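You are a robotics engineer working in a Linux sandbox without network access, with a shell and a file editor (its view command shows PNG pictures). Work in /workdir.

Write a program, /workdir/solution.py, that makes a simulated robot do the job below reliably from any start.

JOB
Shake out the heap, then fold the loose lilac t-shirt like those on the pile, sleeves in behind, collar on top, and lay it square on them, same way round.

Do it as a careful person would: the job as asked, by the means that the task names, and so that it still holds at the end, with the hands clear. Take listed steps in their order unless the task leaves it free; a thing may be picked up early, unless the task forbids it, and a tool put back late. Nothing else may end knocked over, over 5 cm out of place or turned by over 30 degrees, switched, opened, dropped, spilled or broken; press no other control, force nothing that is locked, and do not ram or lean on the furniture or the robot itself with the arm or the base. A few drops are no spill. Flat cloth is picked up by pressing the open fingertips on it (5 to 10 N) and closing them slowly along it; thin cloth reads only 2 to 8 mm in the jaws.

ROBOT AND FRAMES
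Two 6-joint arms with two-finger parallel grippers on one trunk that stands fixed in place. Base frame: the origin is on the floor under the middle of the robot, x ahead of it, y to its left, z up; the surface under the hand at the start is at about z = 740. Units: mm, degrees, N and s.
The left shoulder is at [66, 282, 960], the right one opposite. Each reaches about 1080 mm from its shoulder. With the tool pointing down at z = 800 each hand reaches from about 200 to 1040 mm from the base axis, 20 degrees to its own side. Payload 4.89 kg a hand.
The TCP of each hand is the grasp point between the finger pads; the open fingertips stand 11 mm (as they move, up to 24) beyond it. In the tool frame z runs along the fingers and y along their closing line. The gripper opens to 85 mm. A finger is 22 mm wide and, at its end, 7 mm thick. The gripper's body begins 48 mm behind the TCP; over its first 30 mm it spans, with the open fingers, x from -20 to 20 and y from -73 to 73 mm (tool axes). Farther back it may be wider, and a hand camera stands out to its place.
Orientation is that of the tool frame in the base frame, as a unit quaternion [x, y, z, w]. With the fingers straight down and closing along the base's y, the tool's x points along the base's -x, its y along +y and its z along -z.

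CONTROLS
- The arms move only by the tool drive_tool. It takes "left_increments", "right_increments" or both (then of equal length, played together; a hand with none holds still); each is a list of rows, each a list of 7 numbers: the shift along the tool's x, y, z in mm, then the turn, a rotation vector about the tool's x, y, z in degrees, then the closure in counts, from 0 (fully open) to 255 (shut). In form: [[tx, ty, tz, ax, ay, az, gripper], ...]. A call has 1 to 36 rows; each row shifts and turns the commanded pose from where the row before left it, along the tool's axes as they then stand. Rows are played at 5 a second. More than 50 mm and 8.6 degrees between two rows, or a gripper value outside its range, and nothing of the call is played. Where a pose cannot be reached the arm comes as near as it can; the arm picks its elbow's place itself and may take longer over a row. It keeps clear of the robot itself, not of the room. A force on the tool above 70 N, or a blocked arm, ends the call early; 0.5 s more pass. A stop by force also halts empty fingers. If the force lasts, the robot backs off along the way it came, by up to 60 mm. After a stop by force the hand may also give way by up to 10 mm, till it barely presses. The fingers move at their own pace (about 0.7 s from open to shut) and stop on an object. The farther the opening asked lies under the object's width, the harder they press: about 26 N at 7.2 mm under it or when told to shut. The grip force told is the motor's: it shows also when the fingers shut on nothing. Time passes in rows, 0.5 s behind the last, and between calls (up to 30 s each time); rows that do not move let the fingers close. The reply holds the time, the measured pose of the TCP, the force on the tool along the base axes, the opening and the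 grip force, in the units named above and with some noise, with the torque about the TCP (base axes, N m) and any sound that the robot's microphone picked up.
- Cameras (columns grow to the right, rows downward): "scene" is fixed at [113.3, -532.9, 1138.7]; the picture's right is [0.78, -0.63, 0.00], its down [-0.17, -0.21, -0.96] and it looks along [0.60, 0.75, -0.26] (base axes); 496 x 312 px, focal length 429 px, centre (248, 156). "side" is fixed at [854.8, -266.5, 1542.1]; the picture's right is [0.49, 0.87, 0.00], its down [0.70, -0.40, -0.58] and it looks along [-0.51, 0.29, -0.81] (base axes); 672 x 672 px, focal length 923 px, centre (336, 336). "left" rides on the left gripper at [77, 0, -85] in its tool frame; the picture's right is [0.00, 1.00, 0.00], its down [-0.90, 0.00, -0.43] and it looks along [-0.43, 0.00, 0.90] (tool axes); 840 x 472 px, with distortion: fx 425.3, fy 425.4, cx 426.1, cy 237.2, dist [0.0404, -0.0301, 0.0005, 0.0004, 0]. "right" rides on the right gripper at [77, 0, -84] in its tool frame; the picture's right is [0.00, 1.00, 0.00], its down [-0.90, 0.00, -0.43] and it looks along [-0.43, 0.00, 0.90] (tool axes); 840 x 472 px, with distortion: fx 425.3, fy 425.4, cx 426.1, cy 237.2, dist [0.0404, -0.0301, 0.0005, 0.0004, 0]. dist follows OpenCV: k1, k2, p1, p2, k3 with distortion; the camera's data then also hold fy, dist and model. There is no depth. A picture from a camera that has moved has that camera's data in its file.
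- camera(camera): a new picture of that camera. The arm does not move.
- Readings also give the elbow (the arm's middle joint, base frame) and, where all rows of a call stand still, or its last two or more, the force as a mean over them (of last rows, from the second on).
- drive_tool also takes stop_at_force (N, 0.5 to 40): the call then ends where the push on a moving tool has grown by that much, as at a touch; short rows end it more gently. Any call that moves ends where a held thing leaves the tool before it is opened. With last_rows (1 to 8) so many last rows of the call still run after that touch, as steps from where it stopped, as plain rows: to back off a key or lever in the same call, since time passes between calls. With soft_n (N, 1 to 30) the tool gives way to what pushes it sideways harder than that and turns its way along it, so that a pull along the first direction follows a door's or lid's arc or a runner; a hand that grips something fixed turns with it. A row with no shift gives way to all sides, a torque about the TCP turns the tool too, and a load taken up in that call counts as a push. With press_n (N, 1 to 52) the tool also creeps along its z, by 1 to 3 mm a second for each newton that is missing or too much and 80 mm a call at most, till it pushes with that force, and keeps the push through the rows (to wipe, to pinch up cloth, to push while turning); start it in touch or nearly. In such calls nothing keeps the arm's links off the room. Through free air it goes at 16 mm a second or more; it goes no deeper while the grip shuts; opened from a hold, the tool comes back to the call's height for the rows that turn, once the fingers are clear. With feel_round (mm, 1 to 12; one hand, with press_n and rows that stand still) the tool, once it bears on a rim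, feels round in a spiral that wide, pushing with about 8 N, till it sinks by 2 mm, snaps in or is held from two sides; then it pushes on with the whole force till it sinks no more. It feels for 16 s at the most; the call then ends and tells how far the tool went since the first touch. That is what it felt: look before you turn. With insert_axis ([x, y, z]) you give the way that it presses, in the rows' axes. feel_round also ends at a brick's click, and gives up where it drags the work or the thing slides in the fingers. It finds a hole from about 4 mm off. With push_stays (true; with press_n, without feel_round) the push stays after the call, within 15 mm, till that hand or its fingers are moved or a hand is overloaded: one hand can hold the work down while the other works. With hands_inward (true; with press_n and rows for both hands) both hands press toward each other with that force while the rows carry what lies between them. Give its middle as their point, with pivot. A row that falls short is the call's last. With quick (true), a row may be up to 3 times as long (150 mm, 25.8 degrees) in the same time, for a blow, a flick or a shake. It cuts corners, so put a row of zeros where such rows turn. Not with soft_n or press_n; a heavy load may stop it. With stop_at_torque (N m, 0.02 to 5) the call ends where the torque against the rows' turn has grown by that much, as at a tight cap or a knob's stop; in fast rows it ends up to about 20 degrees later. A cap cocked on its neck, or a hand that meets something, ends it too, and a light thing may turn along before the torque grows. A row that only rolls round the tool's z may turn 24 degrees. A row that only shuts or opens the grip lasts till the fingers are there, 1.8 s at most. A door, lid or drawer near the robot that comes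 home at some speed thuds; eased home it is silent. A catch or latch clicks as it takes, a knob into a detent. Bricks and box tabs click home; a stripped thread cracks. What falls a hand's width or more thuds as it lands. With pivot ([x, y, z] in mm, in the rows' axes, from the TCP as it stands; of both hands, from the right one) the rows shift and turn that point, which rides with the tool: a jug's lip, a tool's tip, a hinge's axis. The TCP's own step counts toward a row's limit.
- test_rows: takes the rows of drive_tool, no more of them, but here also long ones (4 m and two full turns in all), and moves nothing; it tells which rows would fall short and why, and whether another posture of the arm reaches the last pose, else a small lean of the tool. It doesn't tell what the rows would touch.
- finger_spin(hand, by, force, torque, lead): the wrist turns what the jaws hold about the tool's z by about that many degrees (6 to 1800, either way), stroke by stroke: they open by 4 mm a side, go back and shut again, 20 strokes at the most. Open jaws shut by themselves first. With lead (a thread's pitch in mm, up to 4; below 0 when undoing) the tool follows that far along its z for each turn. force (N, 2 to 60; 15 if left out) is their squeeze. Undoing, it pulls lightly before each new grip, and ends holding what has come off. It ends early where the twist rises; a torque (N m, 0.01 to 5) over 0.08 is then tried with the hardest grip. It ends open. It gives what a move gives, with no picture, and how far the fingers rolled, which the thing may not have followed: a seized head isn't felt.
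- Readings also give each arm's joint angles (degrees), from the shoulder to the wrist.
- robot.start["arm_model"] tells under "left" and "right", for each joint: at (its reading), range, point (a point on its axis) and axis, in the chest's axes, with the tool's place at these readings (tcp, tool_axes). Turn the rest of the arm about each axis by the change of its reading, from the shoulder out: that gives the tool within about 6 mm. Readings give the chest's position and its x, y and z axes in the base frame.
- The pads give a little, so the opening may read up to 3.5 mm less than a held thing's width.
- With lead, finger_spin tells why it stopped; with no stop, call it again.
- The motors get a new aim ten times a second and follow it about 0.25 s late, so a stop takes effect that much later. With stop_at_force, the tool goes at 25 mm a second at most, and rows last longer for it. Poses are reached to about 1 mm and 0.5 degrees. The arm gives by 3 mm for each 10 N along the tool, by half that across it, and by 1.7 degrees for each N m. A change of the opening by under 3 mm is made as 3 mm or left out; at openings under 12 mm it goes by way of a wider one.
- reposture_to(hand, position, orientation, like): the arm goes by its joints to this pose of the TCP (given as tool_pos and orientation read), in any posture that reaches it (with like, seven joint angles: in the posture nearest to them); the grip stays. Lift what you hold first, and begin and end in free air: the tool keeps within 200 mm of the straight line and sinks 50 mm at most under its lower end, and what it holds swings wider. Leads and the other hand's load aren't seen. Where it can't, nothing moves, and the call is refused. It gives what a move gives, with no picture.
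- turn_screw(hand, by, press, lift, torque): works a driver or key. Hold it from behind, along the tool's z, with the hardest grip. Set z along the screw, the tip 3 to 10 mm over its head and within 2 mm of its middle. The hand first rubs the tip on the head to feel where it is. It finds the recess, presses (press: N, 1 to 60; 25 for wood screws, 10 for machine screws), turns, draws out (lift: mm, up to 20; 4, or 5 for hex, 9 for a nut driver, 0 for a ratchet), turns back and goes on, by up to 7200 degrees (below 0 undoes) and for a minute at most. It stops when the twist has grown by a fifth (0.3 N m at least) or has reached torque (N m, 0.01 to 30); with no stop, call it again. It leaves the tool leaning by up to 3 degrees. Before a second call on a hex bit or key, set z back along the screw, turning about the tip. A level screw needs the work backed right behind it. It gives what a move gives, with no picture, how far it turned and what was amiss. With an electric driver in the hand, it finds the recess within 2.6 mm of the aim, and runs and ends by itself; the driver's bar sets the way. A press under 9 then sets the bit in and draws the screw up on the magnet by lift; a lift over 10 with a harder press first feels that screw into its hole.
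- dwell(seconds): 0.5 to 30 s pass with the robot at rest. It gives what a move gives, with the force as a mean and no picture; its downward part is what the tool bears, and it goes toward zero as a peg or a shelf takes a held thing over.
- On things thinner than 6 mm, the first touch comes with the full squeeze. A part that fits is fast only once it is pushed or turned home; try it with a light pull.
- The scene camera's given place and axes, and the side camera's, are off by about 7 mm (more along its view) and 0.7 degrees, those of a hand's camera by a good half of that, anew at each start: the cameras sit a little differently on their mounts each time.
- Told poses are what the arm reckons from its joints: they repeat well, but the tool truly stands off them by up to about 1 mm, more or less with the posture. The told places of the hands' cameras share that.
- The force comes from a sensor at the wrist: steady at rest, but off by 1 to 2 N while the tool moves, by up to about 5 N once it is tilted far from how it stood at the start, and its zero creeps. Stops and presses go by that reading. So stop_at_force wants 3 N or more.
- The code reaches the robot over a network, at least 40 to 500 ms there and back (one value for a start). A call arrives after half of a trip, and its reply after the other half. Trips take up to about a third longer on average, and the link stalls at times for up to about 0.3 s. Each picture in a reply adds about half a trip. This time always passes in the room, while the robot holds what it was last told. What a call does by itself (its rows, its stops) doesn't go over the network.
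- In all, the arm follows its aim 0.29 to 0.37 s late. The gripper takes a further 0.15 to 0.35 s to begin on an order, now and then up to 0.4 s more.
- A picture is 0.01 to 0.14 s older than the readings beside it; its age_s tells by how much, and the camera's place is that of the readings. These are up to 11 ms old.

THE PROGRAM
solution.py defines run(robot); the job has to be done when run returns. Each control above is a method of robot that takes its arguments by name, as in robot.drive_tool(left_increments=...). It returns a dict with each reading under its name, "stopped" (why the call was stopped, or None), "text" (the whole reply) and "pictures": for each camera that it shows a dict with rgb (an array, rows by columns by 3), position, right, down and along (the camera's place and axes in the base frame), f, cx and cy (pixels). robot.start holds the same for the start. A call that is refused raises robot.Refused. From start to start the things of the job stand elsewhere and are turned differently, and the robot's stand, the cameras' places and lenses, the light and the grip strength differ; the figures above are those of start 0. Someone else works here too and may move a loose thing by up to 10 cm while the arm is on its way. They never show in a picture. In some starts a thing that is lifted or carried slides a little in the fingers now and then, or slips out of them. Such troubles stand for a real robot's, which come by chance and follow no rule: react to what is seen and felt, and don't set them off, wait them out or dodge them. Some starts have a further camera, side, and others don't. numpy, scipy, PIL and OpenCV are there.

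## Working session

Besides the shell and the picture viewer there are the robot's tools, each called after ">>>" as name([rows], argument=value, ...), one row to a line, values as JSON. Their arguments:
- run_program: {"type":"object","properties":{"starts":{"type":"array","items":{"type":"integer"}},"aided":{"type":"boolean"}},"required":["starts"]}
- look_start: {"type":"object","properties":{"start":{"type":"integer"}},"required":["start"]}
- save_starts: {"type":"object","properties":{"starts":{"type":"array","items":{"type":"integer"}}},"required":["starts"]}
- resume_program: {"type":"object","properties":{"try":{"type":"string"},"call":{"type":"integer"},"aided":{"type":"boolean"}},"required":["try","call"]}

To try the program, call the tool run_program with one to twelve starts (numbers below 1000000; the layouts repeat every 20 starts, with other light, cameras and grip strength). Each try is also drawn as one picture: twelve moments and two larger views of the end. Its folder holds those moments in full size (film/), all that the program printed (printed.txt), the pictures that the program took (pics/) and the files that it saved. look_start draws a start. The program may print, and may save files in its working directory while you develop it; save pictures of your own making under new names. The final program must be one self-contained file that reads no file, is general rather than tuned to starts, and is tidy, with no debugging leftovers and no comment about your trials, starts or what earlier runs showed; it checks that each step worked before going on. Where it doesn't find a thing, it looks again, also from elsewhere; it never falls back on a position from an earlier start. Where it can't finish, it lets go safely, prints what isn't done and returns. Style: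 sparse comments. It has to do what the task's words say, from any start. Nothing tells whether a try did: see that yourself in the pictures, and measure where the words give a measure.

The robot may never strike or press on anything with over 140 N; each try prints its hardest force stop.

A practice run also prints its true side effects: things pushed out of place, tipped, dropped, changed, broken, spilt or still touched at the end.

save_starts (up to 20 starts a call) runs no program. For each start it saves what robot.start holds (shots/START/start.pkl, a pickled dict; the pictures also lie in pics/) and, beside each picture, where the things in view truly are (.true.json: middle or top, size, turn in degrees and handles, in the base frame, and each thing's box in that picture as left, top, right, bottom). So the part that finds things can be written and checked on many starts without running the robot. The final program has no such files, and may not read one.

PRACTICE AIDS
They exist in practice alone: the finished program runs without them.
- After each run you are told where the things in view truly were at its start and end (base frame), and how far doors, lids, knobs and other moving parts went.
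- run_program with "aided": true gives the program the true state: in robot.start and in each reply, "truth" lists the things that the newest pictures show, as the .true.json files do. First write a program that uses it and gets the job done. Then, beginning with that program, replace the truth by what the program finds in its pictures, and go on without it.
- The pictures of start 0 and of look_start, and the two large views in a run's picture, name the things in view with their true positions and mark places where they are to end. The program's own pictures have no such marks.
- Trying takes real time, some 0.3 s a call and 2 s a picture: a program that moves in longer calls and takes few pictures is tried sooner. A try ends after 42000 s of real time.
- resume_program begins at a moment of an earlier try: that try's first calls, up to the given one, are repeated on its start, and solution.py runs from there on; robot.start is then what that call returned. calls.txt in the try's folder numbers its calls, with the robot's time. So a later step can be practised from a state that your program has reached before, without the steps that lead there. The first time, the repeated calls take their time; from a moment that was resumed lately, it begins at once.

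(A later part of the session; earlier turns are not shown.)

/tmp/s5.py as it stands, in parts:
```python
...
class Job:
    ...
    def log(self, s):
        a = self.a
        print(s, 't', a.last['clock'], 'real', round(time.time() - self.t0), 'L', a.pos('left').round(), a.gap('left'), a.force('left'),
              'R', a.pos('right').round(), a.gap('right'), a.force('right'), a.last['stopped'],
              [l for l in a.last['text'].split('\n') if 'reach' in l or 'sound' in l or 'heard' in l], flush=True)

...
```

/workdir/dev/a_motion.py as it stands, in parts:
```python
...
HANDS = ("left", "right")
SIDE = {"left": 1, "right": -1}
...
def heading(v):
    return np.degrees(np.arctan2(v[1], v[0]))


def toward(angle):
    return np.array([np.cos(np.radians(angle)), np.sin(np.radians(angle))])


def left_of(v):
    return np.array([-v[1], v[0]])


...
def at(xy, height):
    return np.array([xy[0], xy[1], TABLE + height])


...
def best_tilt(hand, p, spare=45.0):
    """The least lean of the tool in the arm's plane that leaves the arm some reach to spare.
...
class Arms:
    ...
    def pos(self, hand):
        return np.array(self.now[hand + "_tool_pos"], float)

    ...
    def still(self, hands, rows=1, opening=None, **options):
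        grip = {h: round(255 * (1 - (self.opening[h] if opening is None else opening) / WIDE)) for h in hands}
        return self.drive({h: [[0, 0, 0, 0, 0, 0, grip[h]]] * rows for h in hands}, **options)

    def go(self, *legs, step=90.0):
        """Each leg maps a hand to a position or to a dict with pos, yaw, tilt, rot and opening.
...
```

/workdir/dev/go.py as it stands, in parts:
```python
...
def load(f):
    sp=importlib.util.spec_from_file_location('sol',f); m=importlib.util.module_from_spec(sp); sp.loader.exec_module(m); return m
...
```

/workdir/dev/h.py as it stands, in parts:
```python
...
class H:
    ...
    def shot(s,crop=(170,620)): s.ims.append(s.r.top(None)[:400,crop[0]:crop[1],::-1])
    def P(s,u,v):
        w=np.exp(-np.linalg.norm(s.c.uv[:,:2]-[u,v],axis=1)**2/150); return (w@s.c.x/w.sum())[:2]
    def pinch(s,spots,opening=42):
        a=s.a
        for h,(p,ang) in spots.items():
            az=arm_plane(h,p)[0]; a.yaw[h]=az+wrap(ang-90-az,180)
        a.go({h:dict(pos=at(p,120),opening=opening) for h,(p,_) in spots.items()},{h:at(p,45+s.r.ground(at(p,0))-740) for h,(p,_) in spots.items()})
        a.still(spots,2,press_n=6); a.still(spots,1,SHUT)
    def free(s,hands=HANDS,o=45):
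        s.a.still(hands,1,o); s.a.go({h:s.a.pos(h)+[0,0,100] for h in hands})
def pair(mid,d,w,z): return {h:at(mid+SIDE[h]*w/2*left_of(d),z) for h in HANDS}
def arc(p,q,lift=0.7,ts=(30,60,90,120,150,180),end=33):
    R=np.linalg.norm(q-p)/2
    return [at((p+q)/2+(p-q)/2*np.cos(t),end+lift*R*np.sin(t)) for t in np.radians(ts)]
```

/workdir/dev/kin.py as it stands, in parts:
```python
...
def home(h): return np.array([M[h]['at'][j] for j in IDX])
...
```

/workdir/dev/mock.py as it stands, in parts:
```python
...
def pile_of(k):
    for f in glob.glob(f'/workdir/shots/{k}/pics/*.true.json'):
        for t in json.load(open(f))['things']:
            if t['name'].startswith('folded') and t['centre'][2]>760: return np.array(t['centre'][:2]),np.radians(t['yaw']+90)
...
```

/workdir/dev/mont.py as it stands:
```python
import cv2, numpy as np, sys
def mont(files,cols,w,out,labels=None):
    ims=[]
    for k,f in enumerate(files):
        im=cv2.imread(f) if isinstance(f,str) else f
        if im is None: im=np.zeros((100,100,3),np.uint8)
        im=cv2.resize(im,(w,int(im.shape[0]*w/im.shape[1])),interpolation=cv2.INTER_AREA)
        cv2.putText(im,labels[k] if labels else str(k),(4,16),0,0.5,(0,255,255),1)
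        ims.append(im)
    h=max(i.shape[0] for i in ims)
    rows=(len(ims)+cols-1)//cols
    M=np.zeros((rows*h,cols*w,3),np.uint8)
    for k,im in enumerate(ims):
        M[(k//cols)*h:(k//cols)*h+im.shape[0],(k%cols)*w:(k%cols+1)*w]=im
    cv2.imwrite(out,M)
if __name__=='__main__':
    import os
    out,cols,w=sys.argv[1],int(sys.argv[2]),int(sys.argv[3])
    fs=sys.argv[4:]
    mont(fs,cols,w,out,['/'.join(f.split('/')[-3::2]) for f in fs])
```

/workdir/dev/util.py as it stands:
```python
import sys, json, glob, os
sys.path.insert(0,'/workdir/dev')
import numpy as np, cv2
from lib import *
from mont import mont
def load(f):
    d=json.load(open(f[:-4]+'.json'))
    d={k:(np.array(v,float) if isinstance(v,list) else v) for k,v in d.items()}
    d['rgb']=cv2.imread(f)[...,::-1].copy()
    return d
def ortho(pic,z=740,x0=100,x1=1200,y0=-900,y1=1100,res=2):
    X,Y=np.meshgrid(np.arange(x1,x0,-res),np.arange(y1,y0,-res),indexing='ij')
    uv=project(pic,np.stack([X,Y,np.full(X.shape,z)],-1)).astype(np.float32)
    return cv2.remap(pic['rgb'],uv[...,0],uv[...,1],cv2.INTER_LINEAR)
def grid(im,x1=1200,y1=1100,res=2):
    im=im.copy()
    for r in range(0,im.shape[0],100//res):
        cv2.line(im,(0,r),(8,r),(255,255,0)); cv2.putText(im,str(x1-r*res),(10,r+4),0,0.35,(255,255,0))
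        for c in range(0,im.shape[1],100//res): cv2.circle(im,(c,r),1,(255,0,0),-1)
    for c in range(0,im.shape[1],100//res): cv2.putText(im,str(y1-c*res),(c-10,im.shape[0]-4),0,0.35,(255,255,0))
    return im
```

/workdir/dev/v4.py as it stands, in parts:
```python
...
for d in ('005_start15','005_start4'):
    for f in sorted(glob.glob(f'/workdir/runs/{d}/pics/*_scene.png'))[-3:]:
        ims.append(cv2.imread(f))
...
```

View /workdir/dev/m.png

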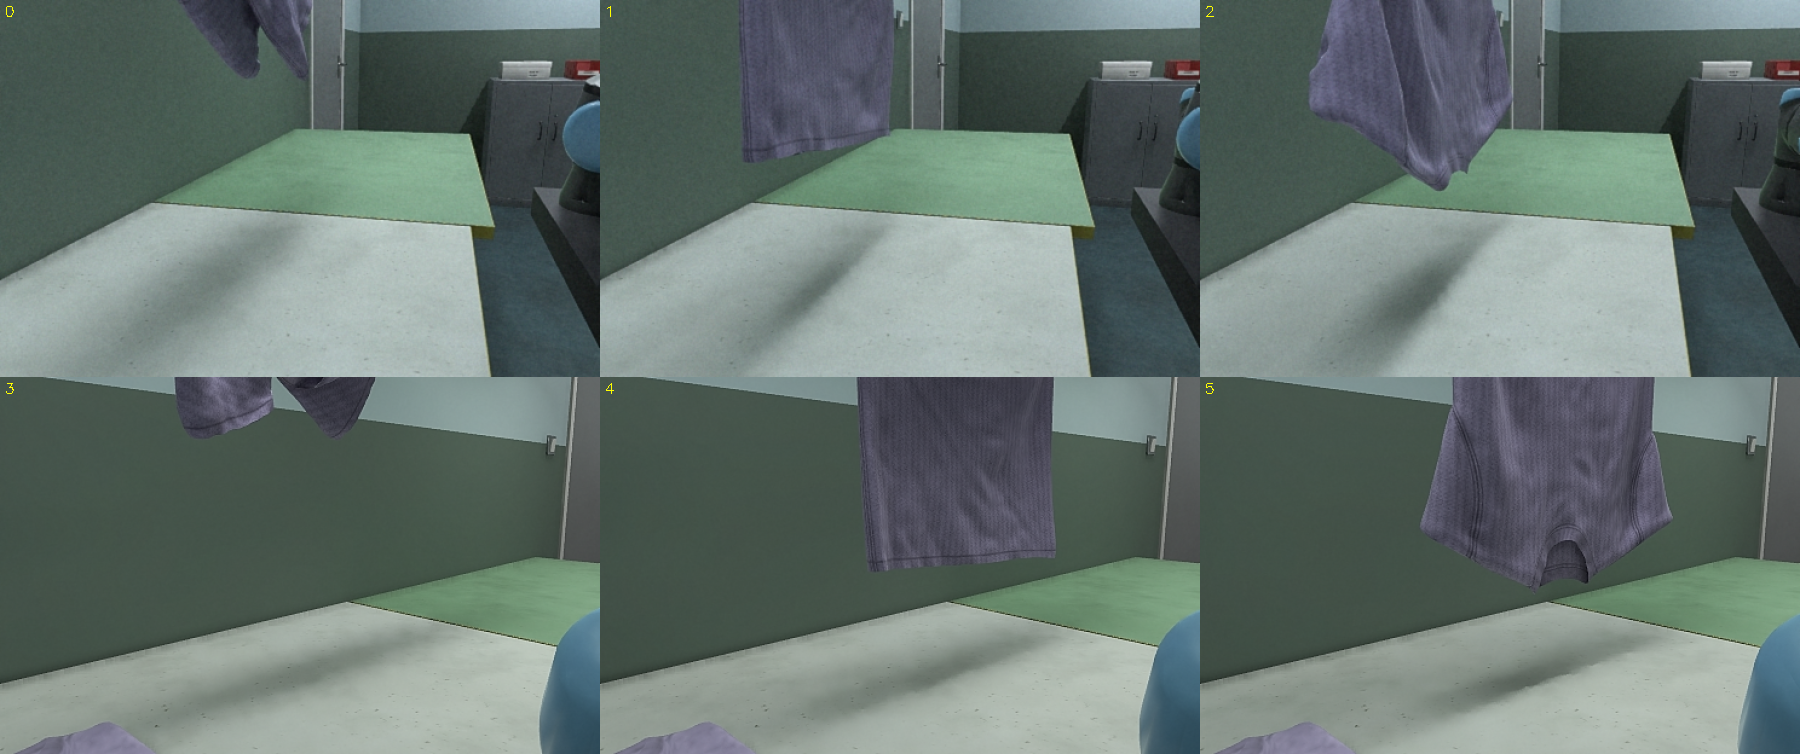

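```bash
cd /workdir/dev
cat > f3.py <<'E'
from h import *
import pickle
bend=float(sys.argv[1])
s=H(([960,-110],180,False),bend=bend); a=s.a; d=np.array([1.,0]); n=left_of(d); c0=np.array([600,-110.])
mir=lambda p,h,k=143: p-2*((p-c0)@n-SIDE[h]*k)*n
T=dict(zip(HANDS,sorted([s.P(325,505),s.P(-325,505)],key=lambda p:-p[1])))
s.pinch({h:(T[h],0) for h in HANDS})
A={h:arc(T[h],mir(T[h],h,150)) for h in HANDS}
a.go(*[{h:A[h][i] for h in HANDS} for i in range(2)],*[{'left':p} for p in A['left'][2:]],step=45); a.still(['left'],1,45)
a.go({'left':a.pos('left')+[0,60,160]},{'left':a.pos('left')+[0,330,260]},*[{'right':p} for p in A['right'][2:]],step=60); s.free(['right']); s.shot((20,620))
pickle.dump(s.c.x.copy(),open(f'/tmp/strip{bend}.pk','wb'))
T=sorted([s.P(112,650),s.P(-112,650)],key=lambda p:-p[1]); m=(T[0]+T[1])/2; w=np.linalg.norm(T[0]-T[1])
s.pinch({h:(p,90) for h,p in zip(HANDS,T)},50)
hem=s.P(0,0); e=(hem-m)@d-25; R=e/2
way=[pair(m+R*(1-np.cos(t))*d,d,w,35+np.sin(t)*R*0.8+t*5) for t in np.radians(np.arange(20,181,20))]
a.go(*way[:5],step=70); s.shot((20,620)); a.go(*way[5:],step=70); s.free(); s.shot((20,620))
T=sorted([s.P(112,635),s.P(-112,635)],key=lambda p:-p[1]); m=(T[0]+T[1])/2; w=np.linalg.norm(T[0]-T[1])
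s.pinch({h:(p,90) for h,p in zip(HANDS,T)},60)
u=toward(np.degrees(s.r.pa)); e=s.r.pc+(186-65)*u; Hh=300
for h in HANDS: a.yaw[h]+=heading(u)-heading(d)
a.go(pair(m-60*d,d,w,150),pair(m-220*d,d,w,Hh+90),pair(e-(Hh+15)*u,u,w,Hh+90),{'rows':2},pair(e-(Hh+15)*u,u,w,Hh+60),pair(e-Hh/2*u,u,w,Hh/2+75),pair(e,u,w,80),step=45); s.free(); s.shot((20,620))
mont(s.ims,4,480,f'/tmp/f3_{bend}.png')
E
(python3 f3.py 0.0005 & python3 f3.py 0.0015; wait); python3 mont.py m.png 1 1900 /tmp/f3_0.0005.png /tmp/f3_0.0015.png
```

```text
(no output)
```

View /workdir/dev/m.png

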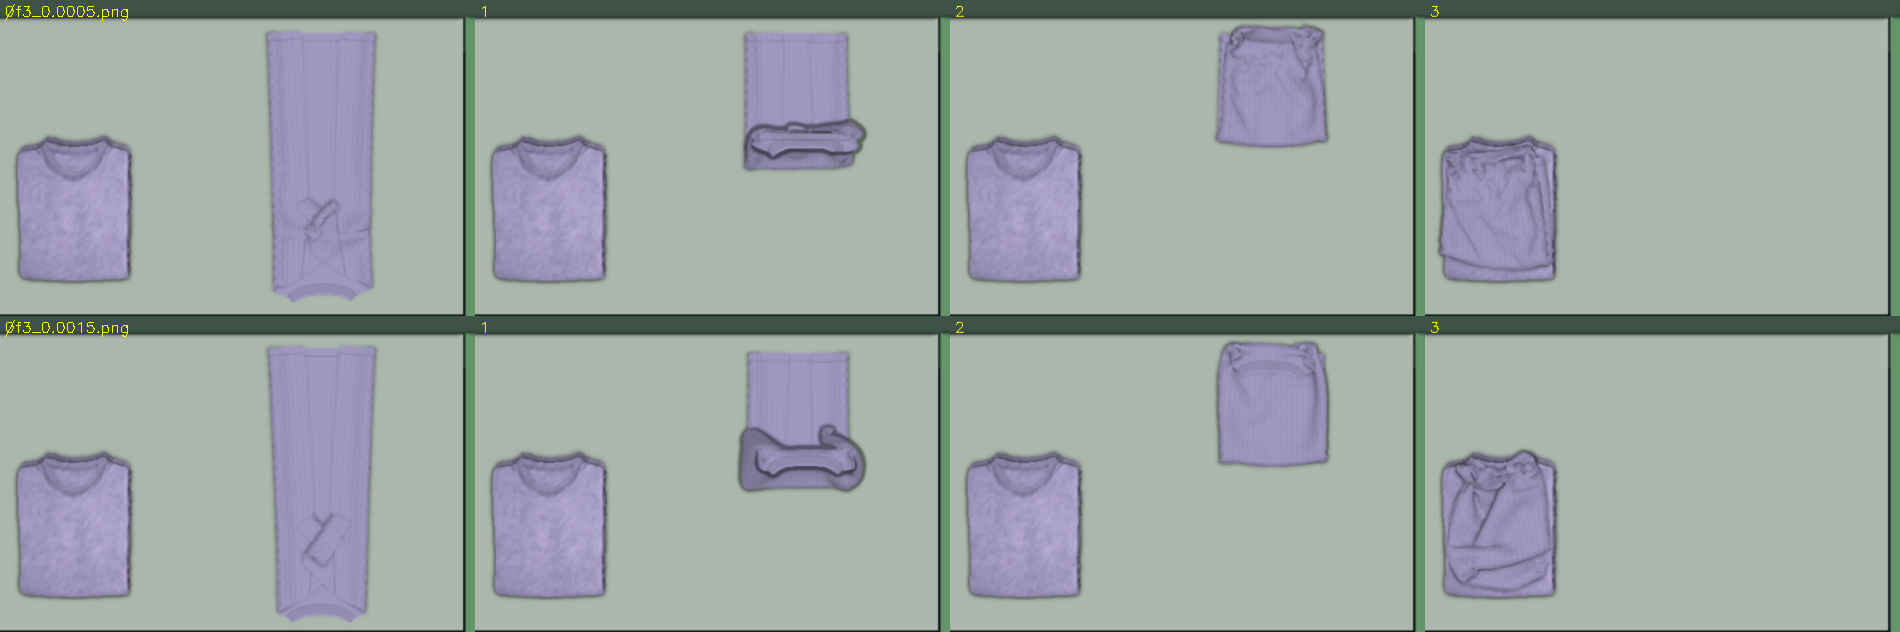

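```bash
cd /workdir/dev; cat > r1.py <<'E'
from h import *
for k in range(20):
    c,a=mock.pile_of(k); u=toward(np.degrees(a)); n=left_of(u)
    def short(h,p,z):
        d=0
        while best_tilt(h,at(p-d*u,z),5)[1]<3 and d<400: d+=5
        return d
    far=c+186*u-115*n; sh=c+130*u-115*n; nl=c-175*u+115*n
    print(k,mock.NEAR[k],c.round(),round(np.degrees(a)),'F short',short('right',far,420),'A short',short('right',sh,75),'S short',short('right',c+140*u-115*n,720),'left near r',round(np.hypot(nl[0]-60,nl[1]-420)),'wall gap',round(mock.NEAR[k]+750-(c+186*u)[0]))
E
python3 r1.py
cat > f4.py <<'E'
from h import *
import pickle
bend=float(sys.argv[1])
s=H(([960,-110],180,False),bend=bend,layout=0); a=s.a; d=np.array([1.,0]); n=left_of(d); c0=np.array([600,-110.])
s.c.x[:]=pickle.load(open(f'/tmp/strip{bend}.pk','rb')); s.r.calm=0
T=sorted([s.P(120,15),s.P(-120,15)],key=lambda p:-p[1]); m=(T[0]+T[1])/2; w=np.linalg.norm(T[0]-T[1])
s.pinch({h:(p,0) for h,p in zip(HANDS,T)},36)
e=(m-s.P(0,640))@d-25; R=e/2
way=[pair(m-R*(1-np.cos(t))*d,d,w,35+np.sin(t)*R*0.8+t*5) for t in np.radians(np.arange(20,181,20))]
a.go(*way,step=70); s.free(); s.shot((20,620))
x=s.c.x[:,0].max(); y=s.c.x[s.c.x[:,0]>x-30,1]; T=[np.array([x-12,y.max()-28]),np.array([x-12,y.min()+28])]; m=(T[0]+T[1])/2; w=np.linalg.norm(T[0]-T[1])
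L=x-s.c.x[:,0].min(); print(L)
s.pinch({h:(p,0) for h,p in zip(HANDS,T)},44)
u=toward(np.degrees(s.r.pa)); e=s.r.pc-(176)*u; Hh=L-15
for h in HANDS: a.yaw[h]+=heading(u)-heading(d)
a.go(pair(m-60*d,d,w,150),pair(m-220*d,d,w,Hh+100),pair(e+(Hh+15)*u,u,w,Hh+100),{'rows':4},step=45); s.shot((20,620))
a.go(pair(e+(Hh+15)*u,u,w,Hh+62),pair(e+Hh/2*u,u,w,Hh/2+75),pair(e,u,w,80),step=45); s.free(); s.shot((20,620))
mont(s.ims,3,630,f'/tmp/f3_{bend}.png')
E
(python3 f4.py 0.0005 & python3 f4.py 0.0015; wait); python3 mont.py m.png 1 1900 /tmp/f3_0.0005.png /tmp/f3_0.0015.png
```

```text
0 245 [497. 445.] -3 F short 5 A short 0 S short 170 left near r 307 wall gap 312
1 245 [536. 338.] 7 F short 10 A short 0 S short 70 left near r 288 wall gap 274
2 295 [636. 452.] 14 F short 205 A short 165 S short 290 left near r 392 wall gap 229
3 245 [579. 478.] -21 F short 20 A short 10 S short 400 left near r 458 wall gap 242
4 245 [520. 510.] 0 F short 130 A short 50 S short 335 left near r 351 wall gap 289
5 245 [484. 405.] 5 F short 20 A short 0 S short 80 left near r 254 wall gap 326
6 245 [549. 405.] -12 F short 5 A short 0 S short 110 left near r 367 wall gap 264
7 295 [581. 535.] 2 F short 230 A short 150 S short 400 left near r 409 wall gap 278
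8 245 [490. 422.] -5 F short 0 A short 0 S short 70 left near r 297 wall gap 320
9 245 [531. 342.] -13 F short 70 A short 0 S short 5 left near r 335 wall gap 283
10 245 [511. 352.] -2 F short 5 A short 0 S short 20 left near r 285 wall gap 298
11 245 [505. 368.] -3 F short 10 A short 0 S short 25 left near r 285 wall gap 304
12 295 [652. 387.] 1 F short 115 A short 35 S short 210 left near r 422 wall gap 207
13 245 [513. 499.] 0 F short 80 A short 20 S short 275 left near r 339 wall gap 296
14 245 [564. 515.] -16 F short 85 A short 45 S short 400 left near r 447 wall gap 252
15 295 [557. 509.] 3 F short 165 A short 135 S short 345 left near r 371 wall gap 302
16 395 [711. 471.] 8 F short 270 A short 170 S short 400 left near r 483 wall gap 250
17 295 [541. 475.] -2 F short 110 A short 15 S short 280 left near r 357 wall gap 318
18 295 [638. 449.] 8 F short 205 A short 120 S short 285 left near r 406 wall gap 223
19 295 [544. 487.] -11 F short 30 A short 25 S short 400 left near r 396 wall gap 318
   !! call 1 right hits the wall
   !! call 2 right hits the wall
   !! call 3 right hits the wall
   !! call 4 right hits the wall
354.9074941195621
   !! call 1 right hits the wall
   !! call 2 right hits the wall
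   !! call 3 right hits the wall
   !! call 4 right hits the wall
358.6574084078916
```

View /workdir/dev/m.png

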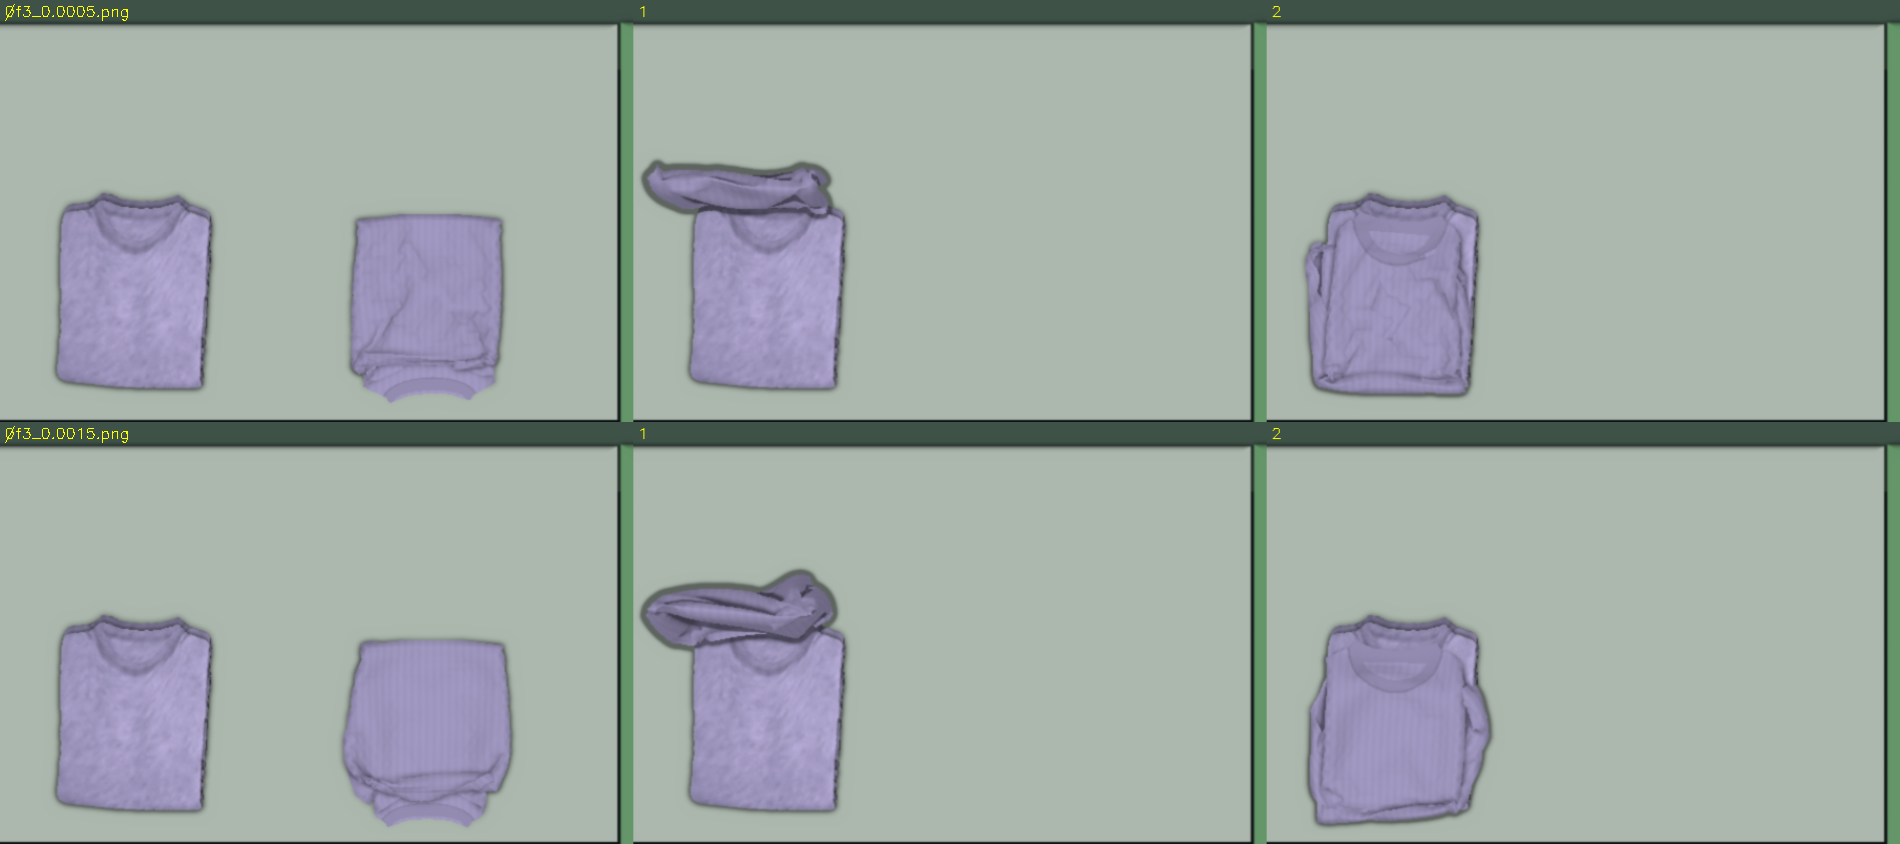

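```bash
cd /workdir/dev
cat > v5.py <<'E'
from util import *
from scipy import ndimage as ni
ims=[]
for f in ['005_start15/pics/051_right.png','005_start15/pics/088_right.png',sorted(glob.glob('/workdir/runs/005_start4/pics/*_right.png'))[-3][14:]]:
    p=load('/workdir/runs/'+f)
    o=ortho(p,x0=250,x1=950,y0=-450,y1=350,res=1)
    g=np.log(o.astype(np.float32).mean(-1)+4)
    b=cv2.GaussianBlur(g,(0,0),1.2)-cv2.GaussianBlur(g,(0,0),6)
    ims.append(np.clip(128+b*1500,0,255).astype(np.uint8)[...,None].repeat(3,-1))
    if '088' in f:
        q=g[450:600,300:450]; q=(q-cv2.GaussianBlur(q,(0,0),10))*np.outer(np.hanning(150),np.hanning(150))
        F=np.abs(np.fft.fftshift(np.fft.fft2(q,(600,600))))
        for k in range(6):
            i,j=np.unravel_index(F.argmax(),F.shape); print(round(F.max()/(150*150/8),4),'period',600/np.hypot(i-300,j-300),np.degrees(np.arctan2(i-300,j-300)))
            F[max(0,i-8):i+9,max(0,j-8):j+9]=0; F[max(0,600-i-8):609-i,max(0,600-j-8):609-j]=0
mont(ims,3,660,'m.png')
E
python3 v5.py
```

```text
0.0314 period 12.76306889434551 -178.7811247648687
0.0071 period 60.0 -143.13010235415598
0.0068 period 5.521108749966668 -63.1991650530454
0.0067 period 5.517372590682453 -114.44395478041653
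0.0063 period 18.017124406146127 -138.65222278030635
0.0055 period 12.062890976988736 -149.82647997035568
```

View /workdir/dev/m.png

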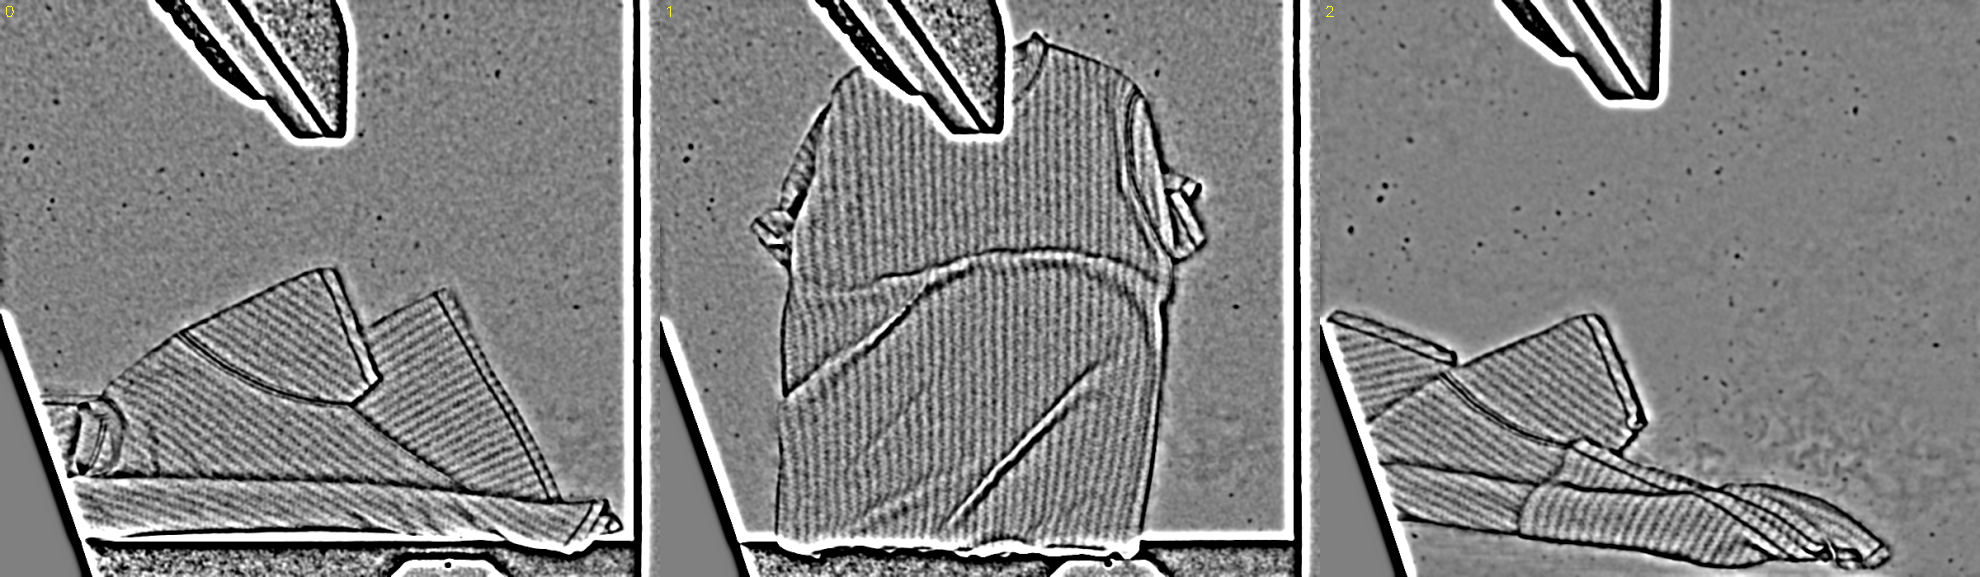

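```bash
cd /workdir/dev; cat > v5.py <<'E'
from util import *
ims=[]
L4=sorted(glob.glob('/workdir/runs/005_start4/pics/*_left.png'))
for f,(x,y),z in [('/workdir/runs/005_start15/pics/087_left.png',(850,-30),745),(L4[-2],(330,-80),745),('/workdir/runs/005_start15/pics/087_left.png',(660,510),779)]:
    p=load(f)
    o=ortho(p,z=z,x0=x-130,x1=x+130,y0=y-180,y1=y+180,res=0.6)
    g=np.log(o.astype(np.float32).mean(-1)+4)
    b=cv2.GaussianBlur(g,(0,0),2)-cv2.GaussianBlur(g,(0,0),10)
    ims.append(np.vstack([o[...,::-1],np.clip(128+b*1200,0,255).astype(np.uint8)[...,None].repeat(3,-1)]))
mont(ims,3,600,'m.png')
E
python3 v5.py
```

```text
(no output)
```

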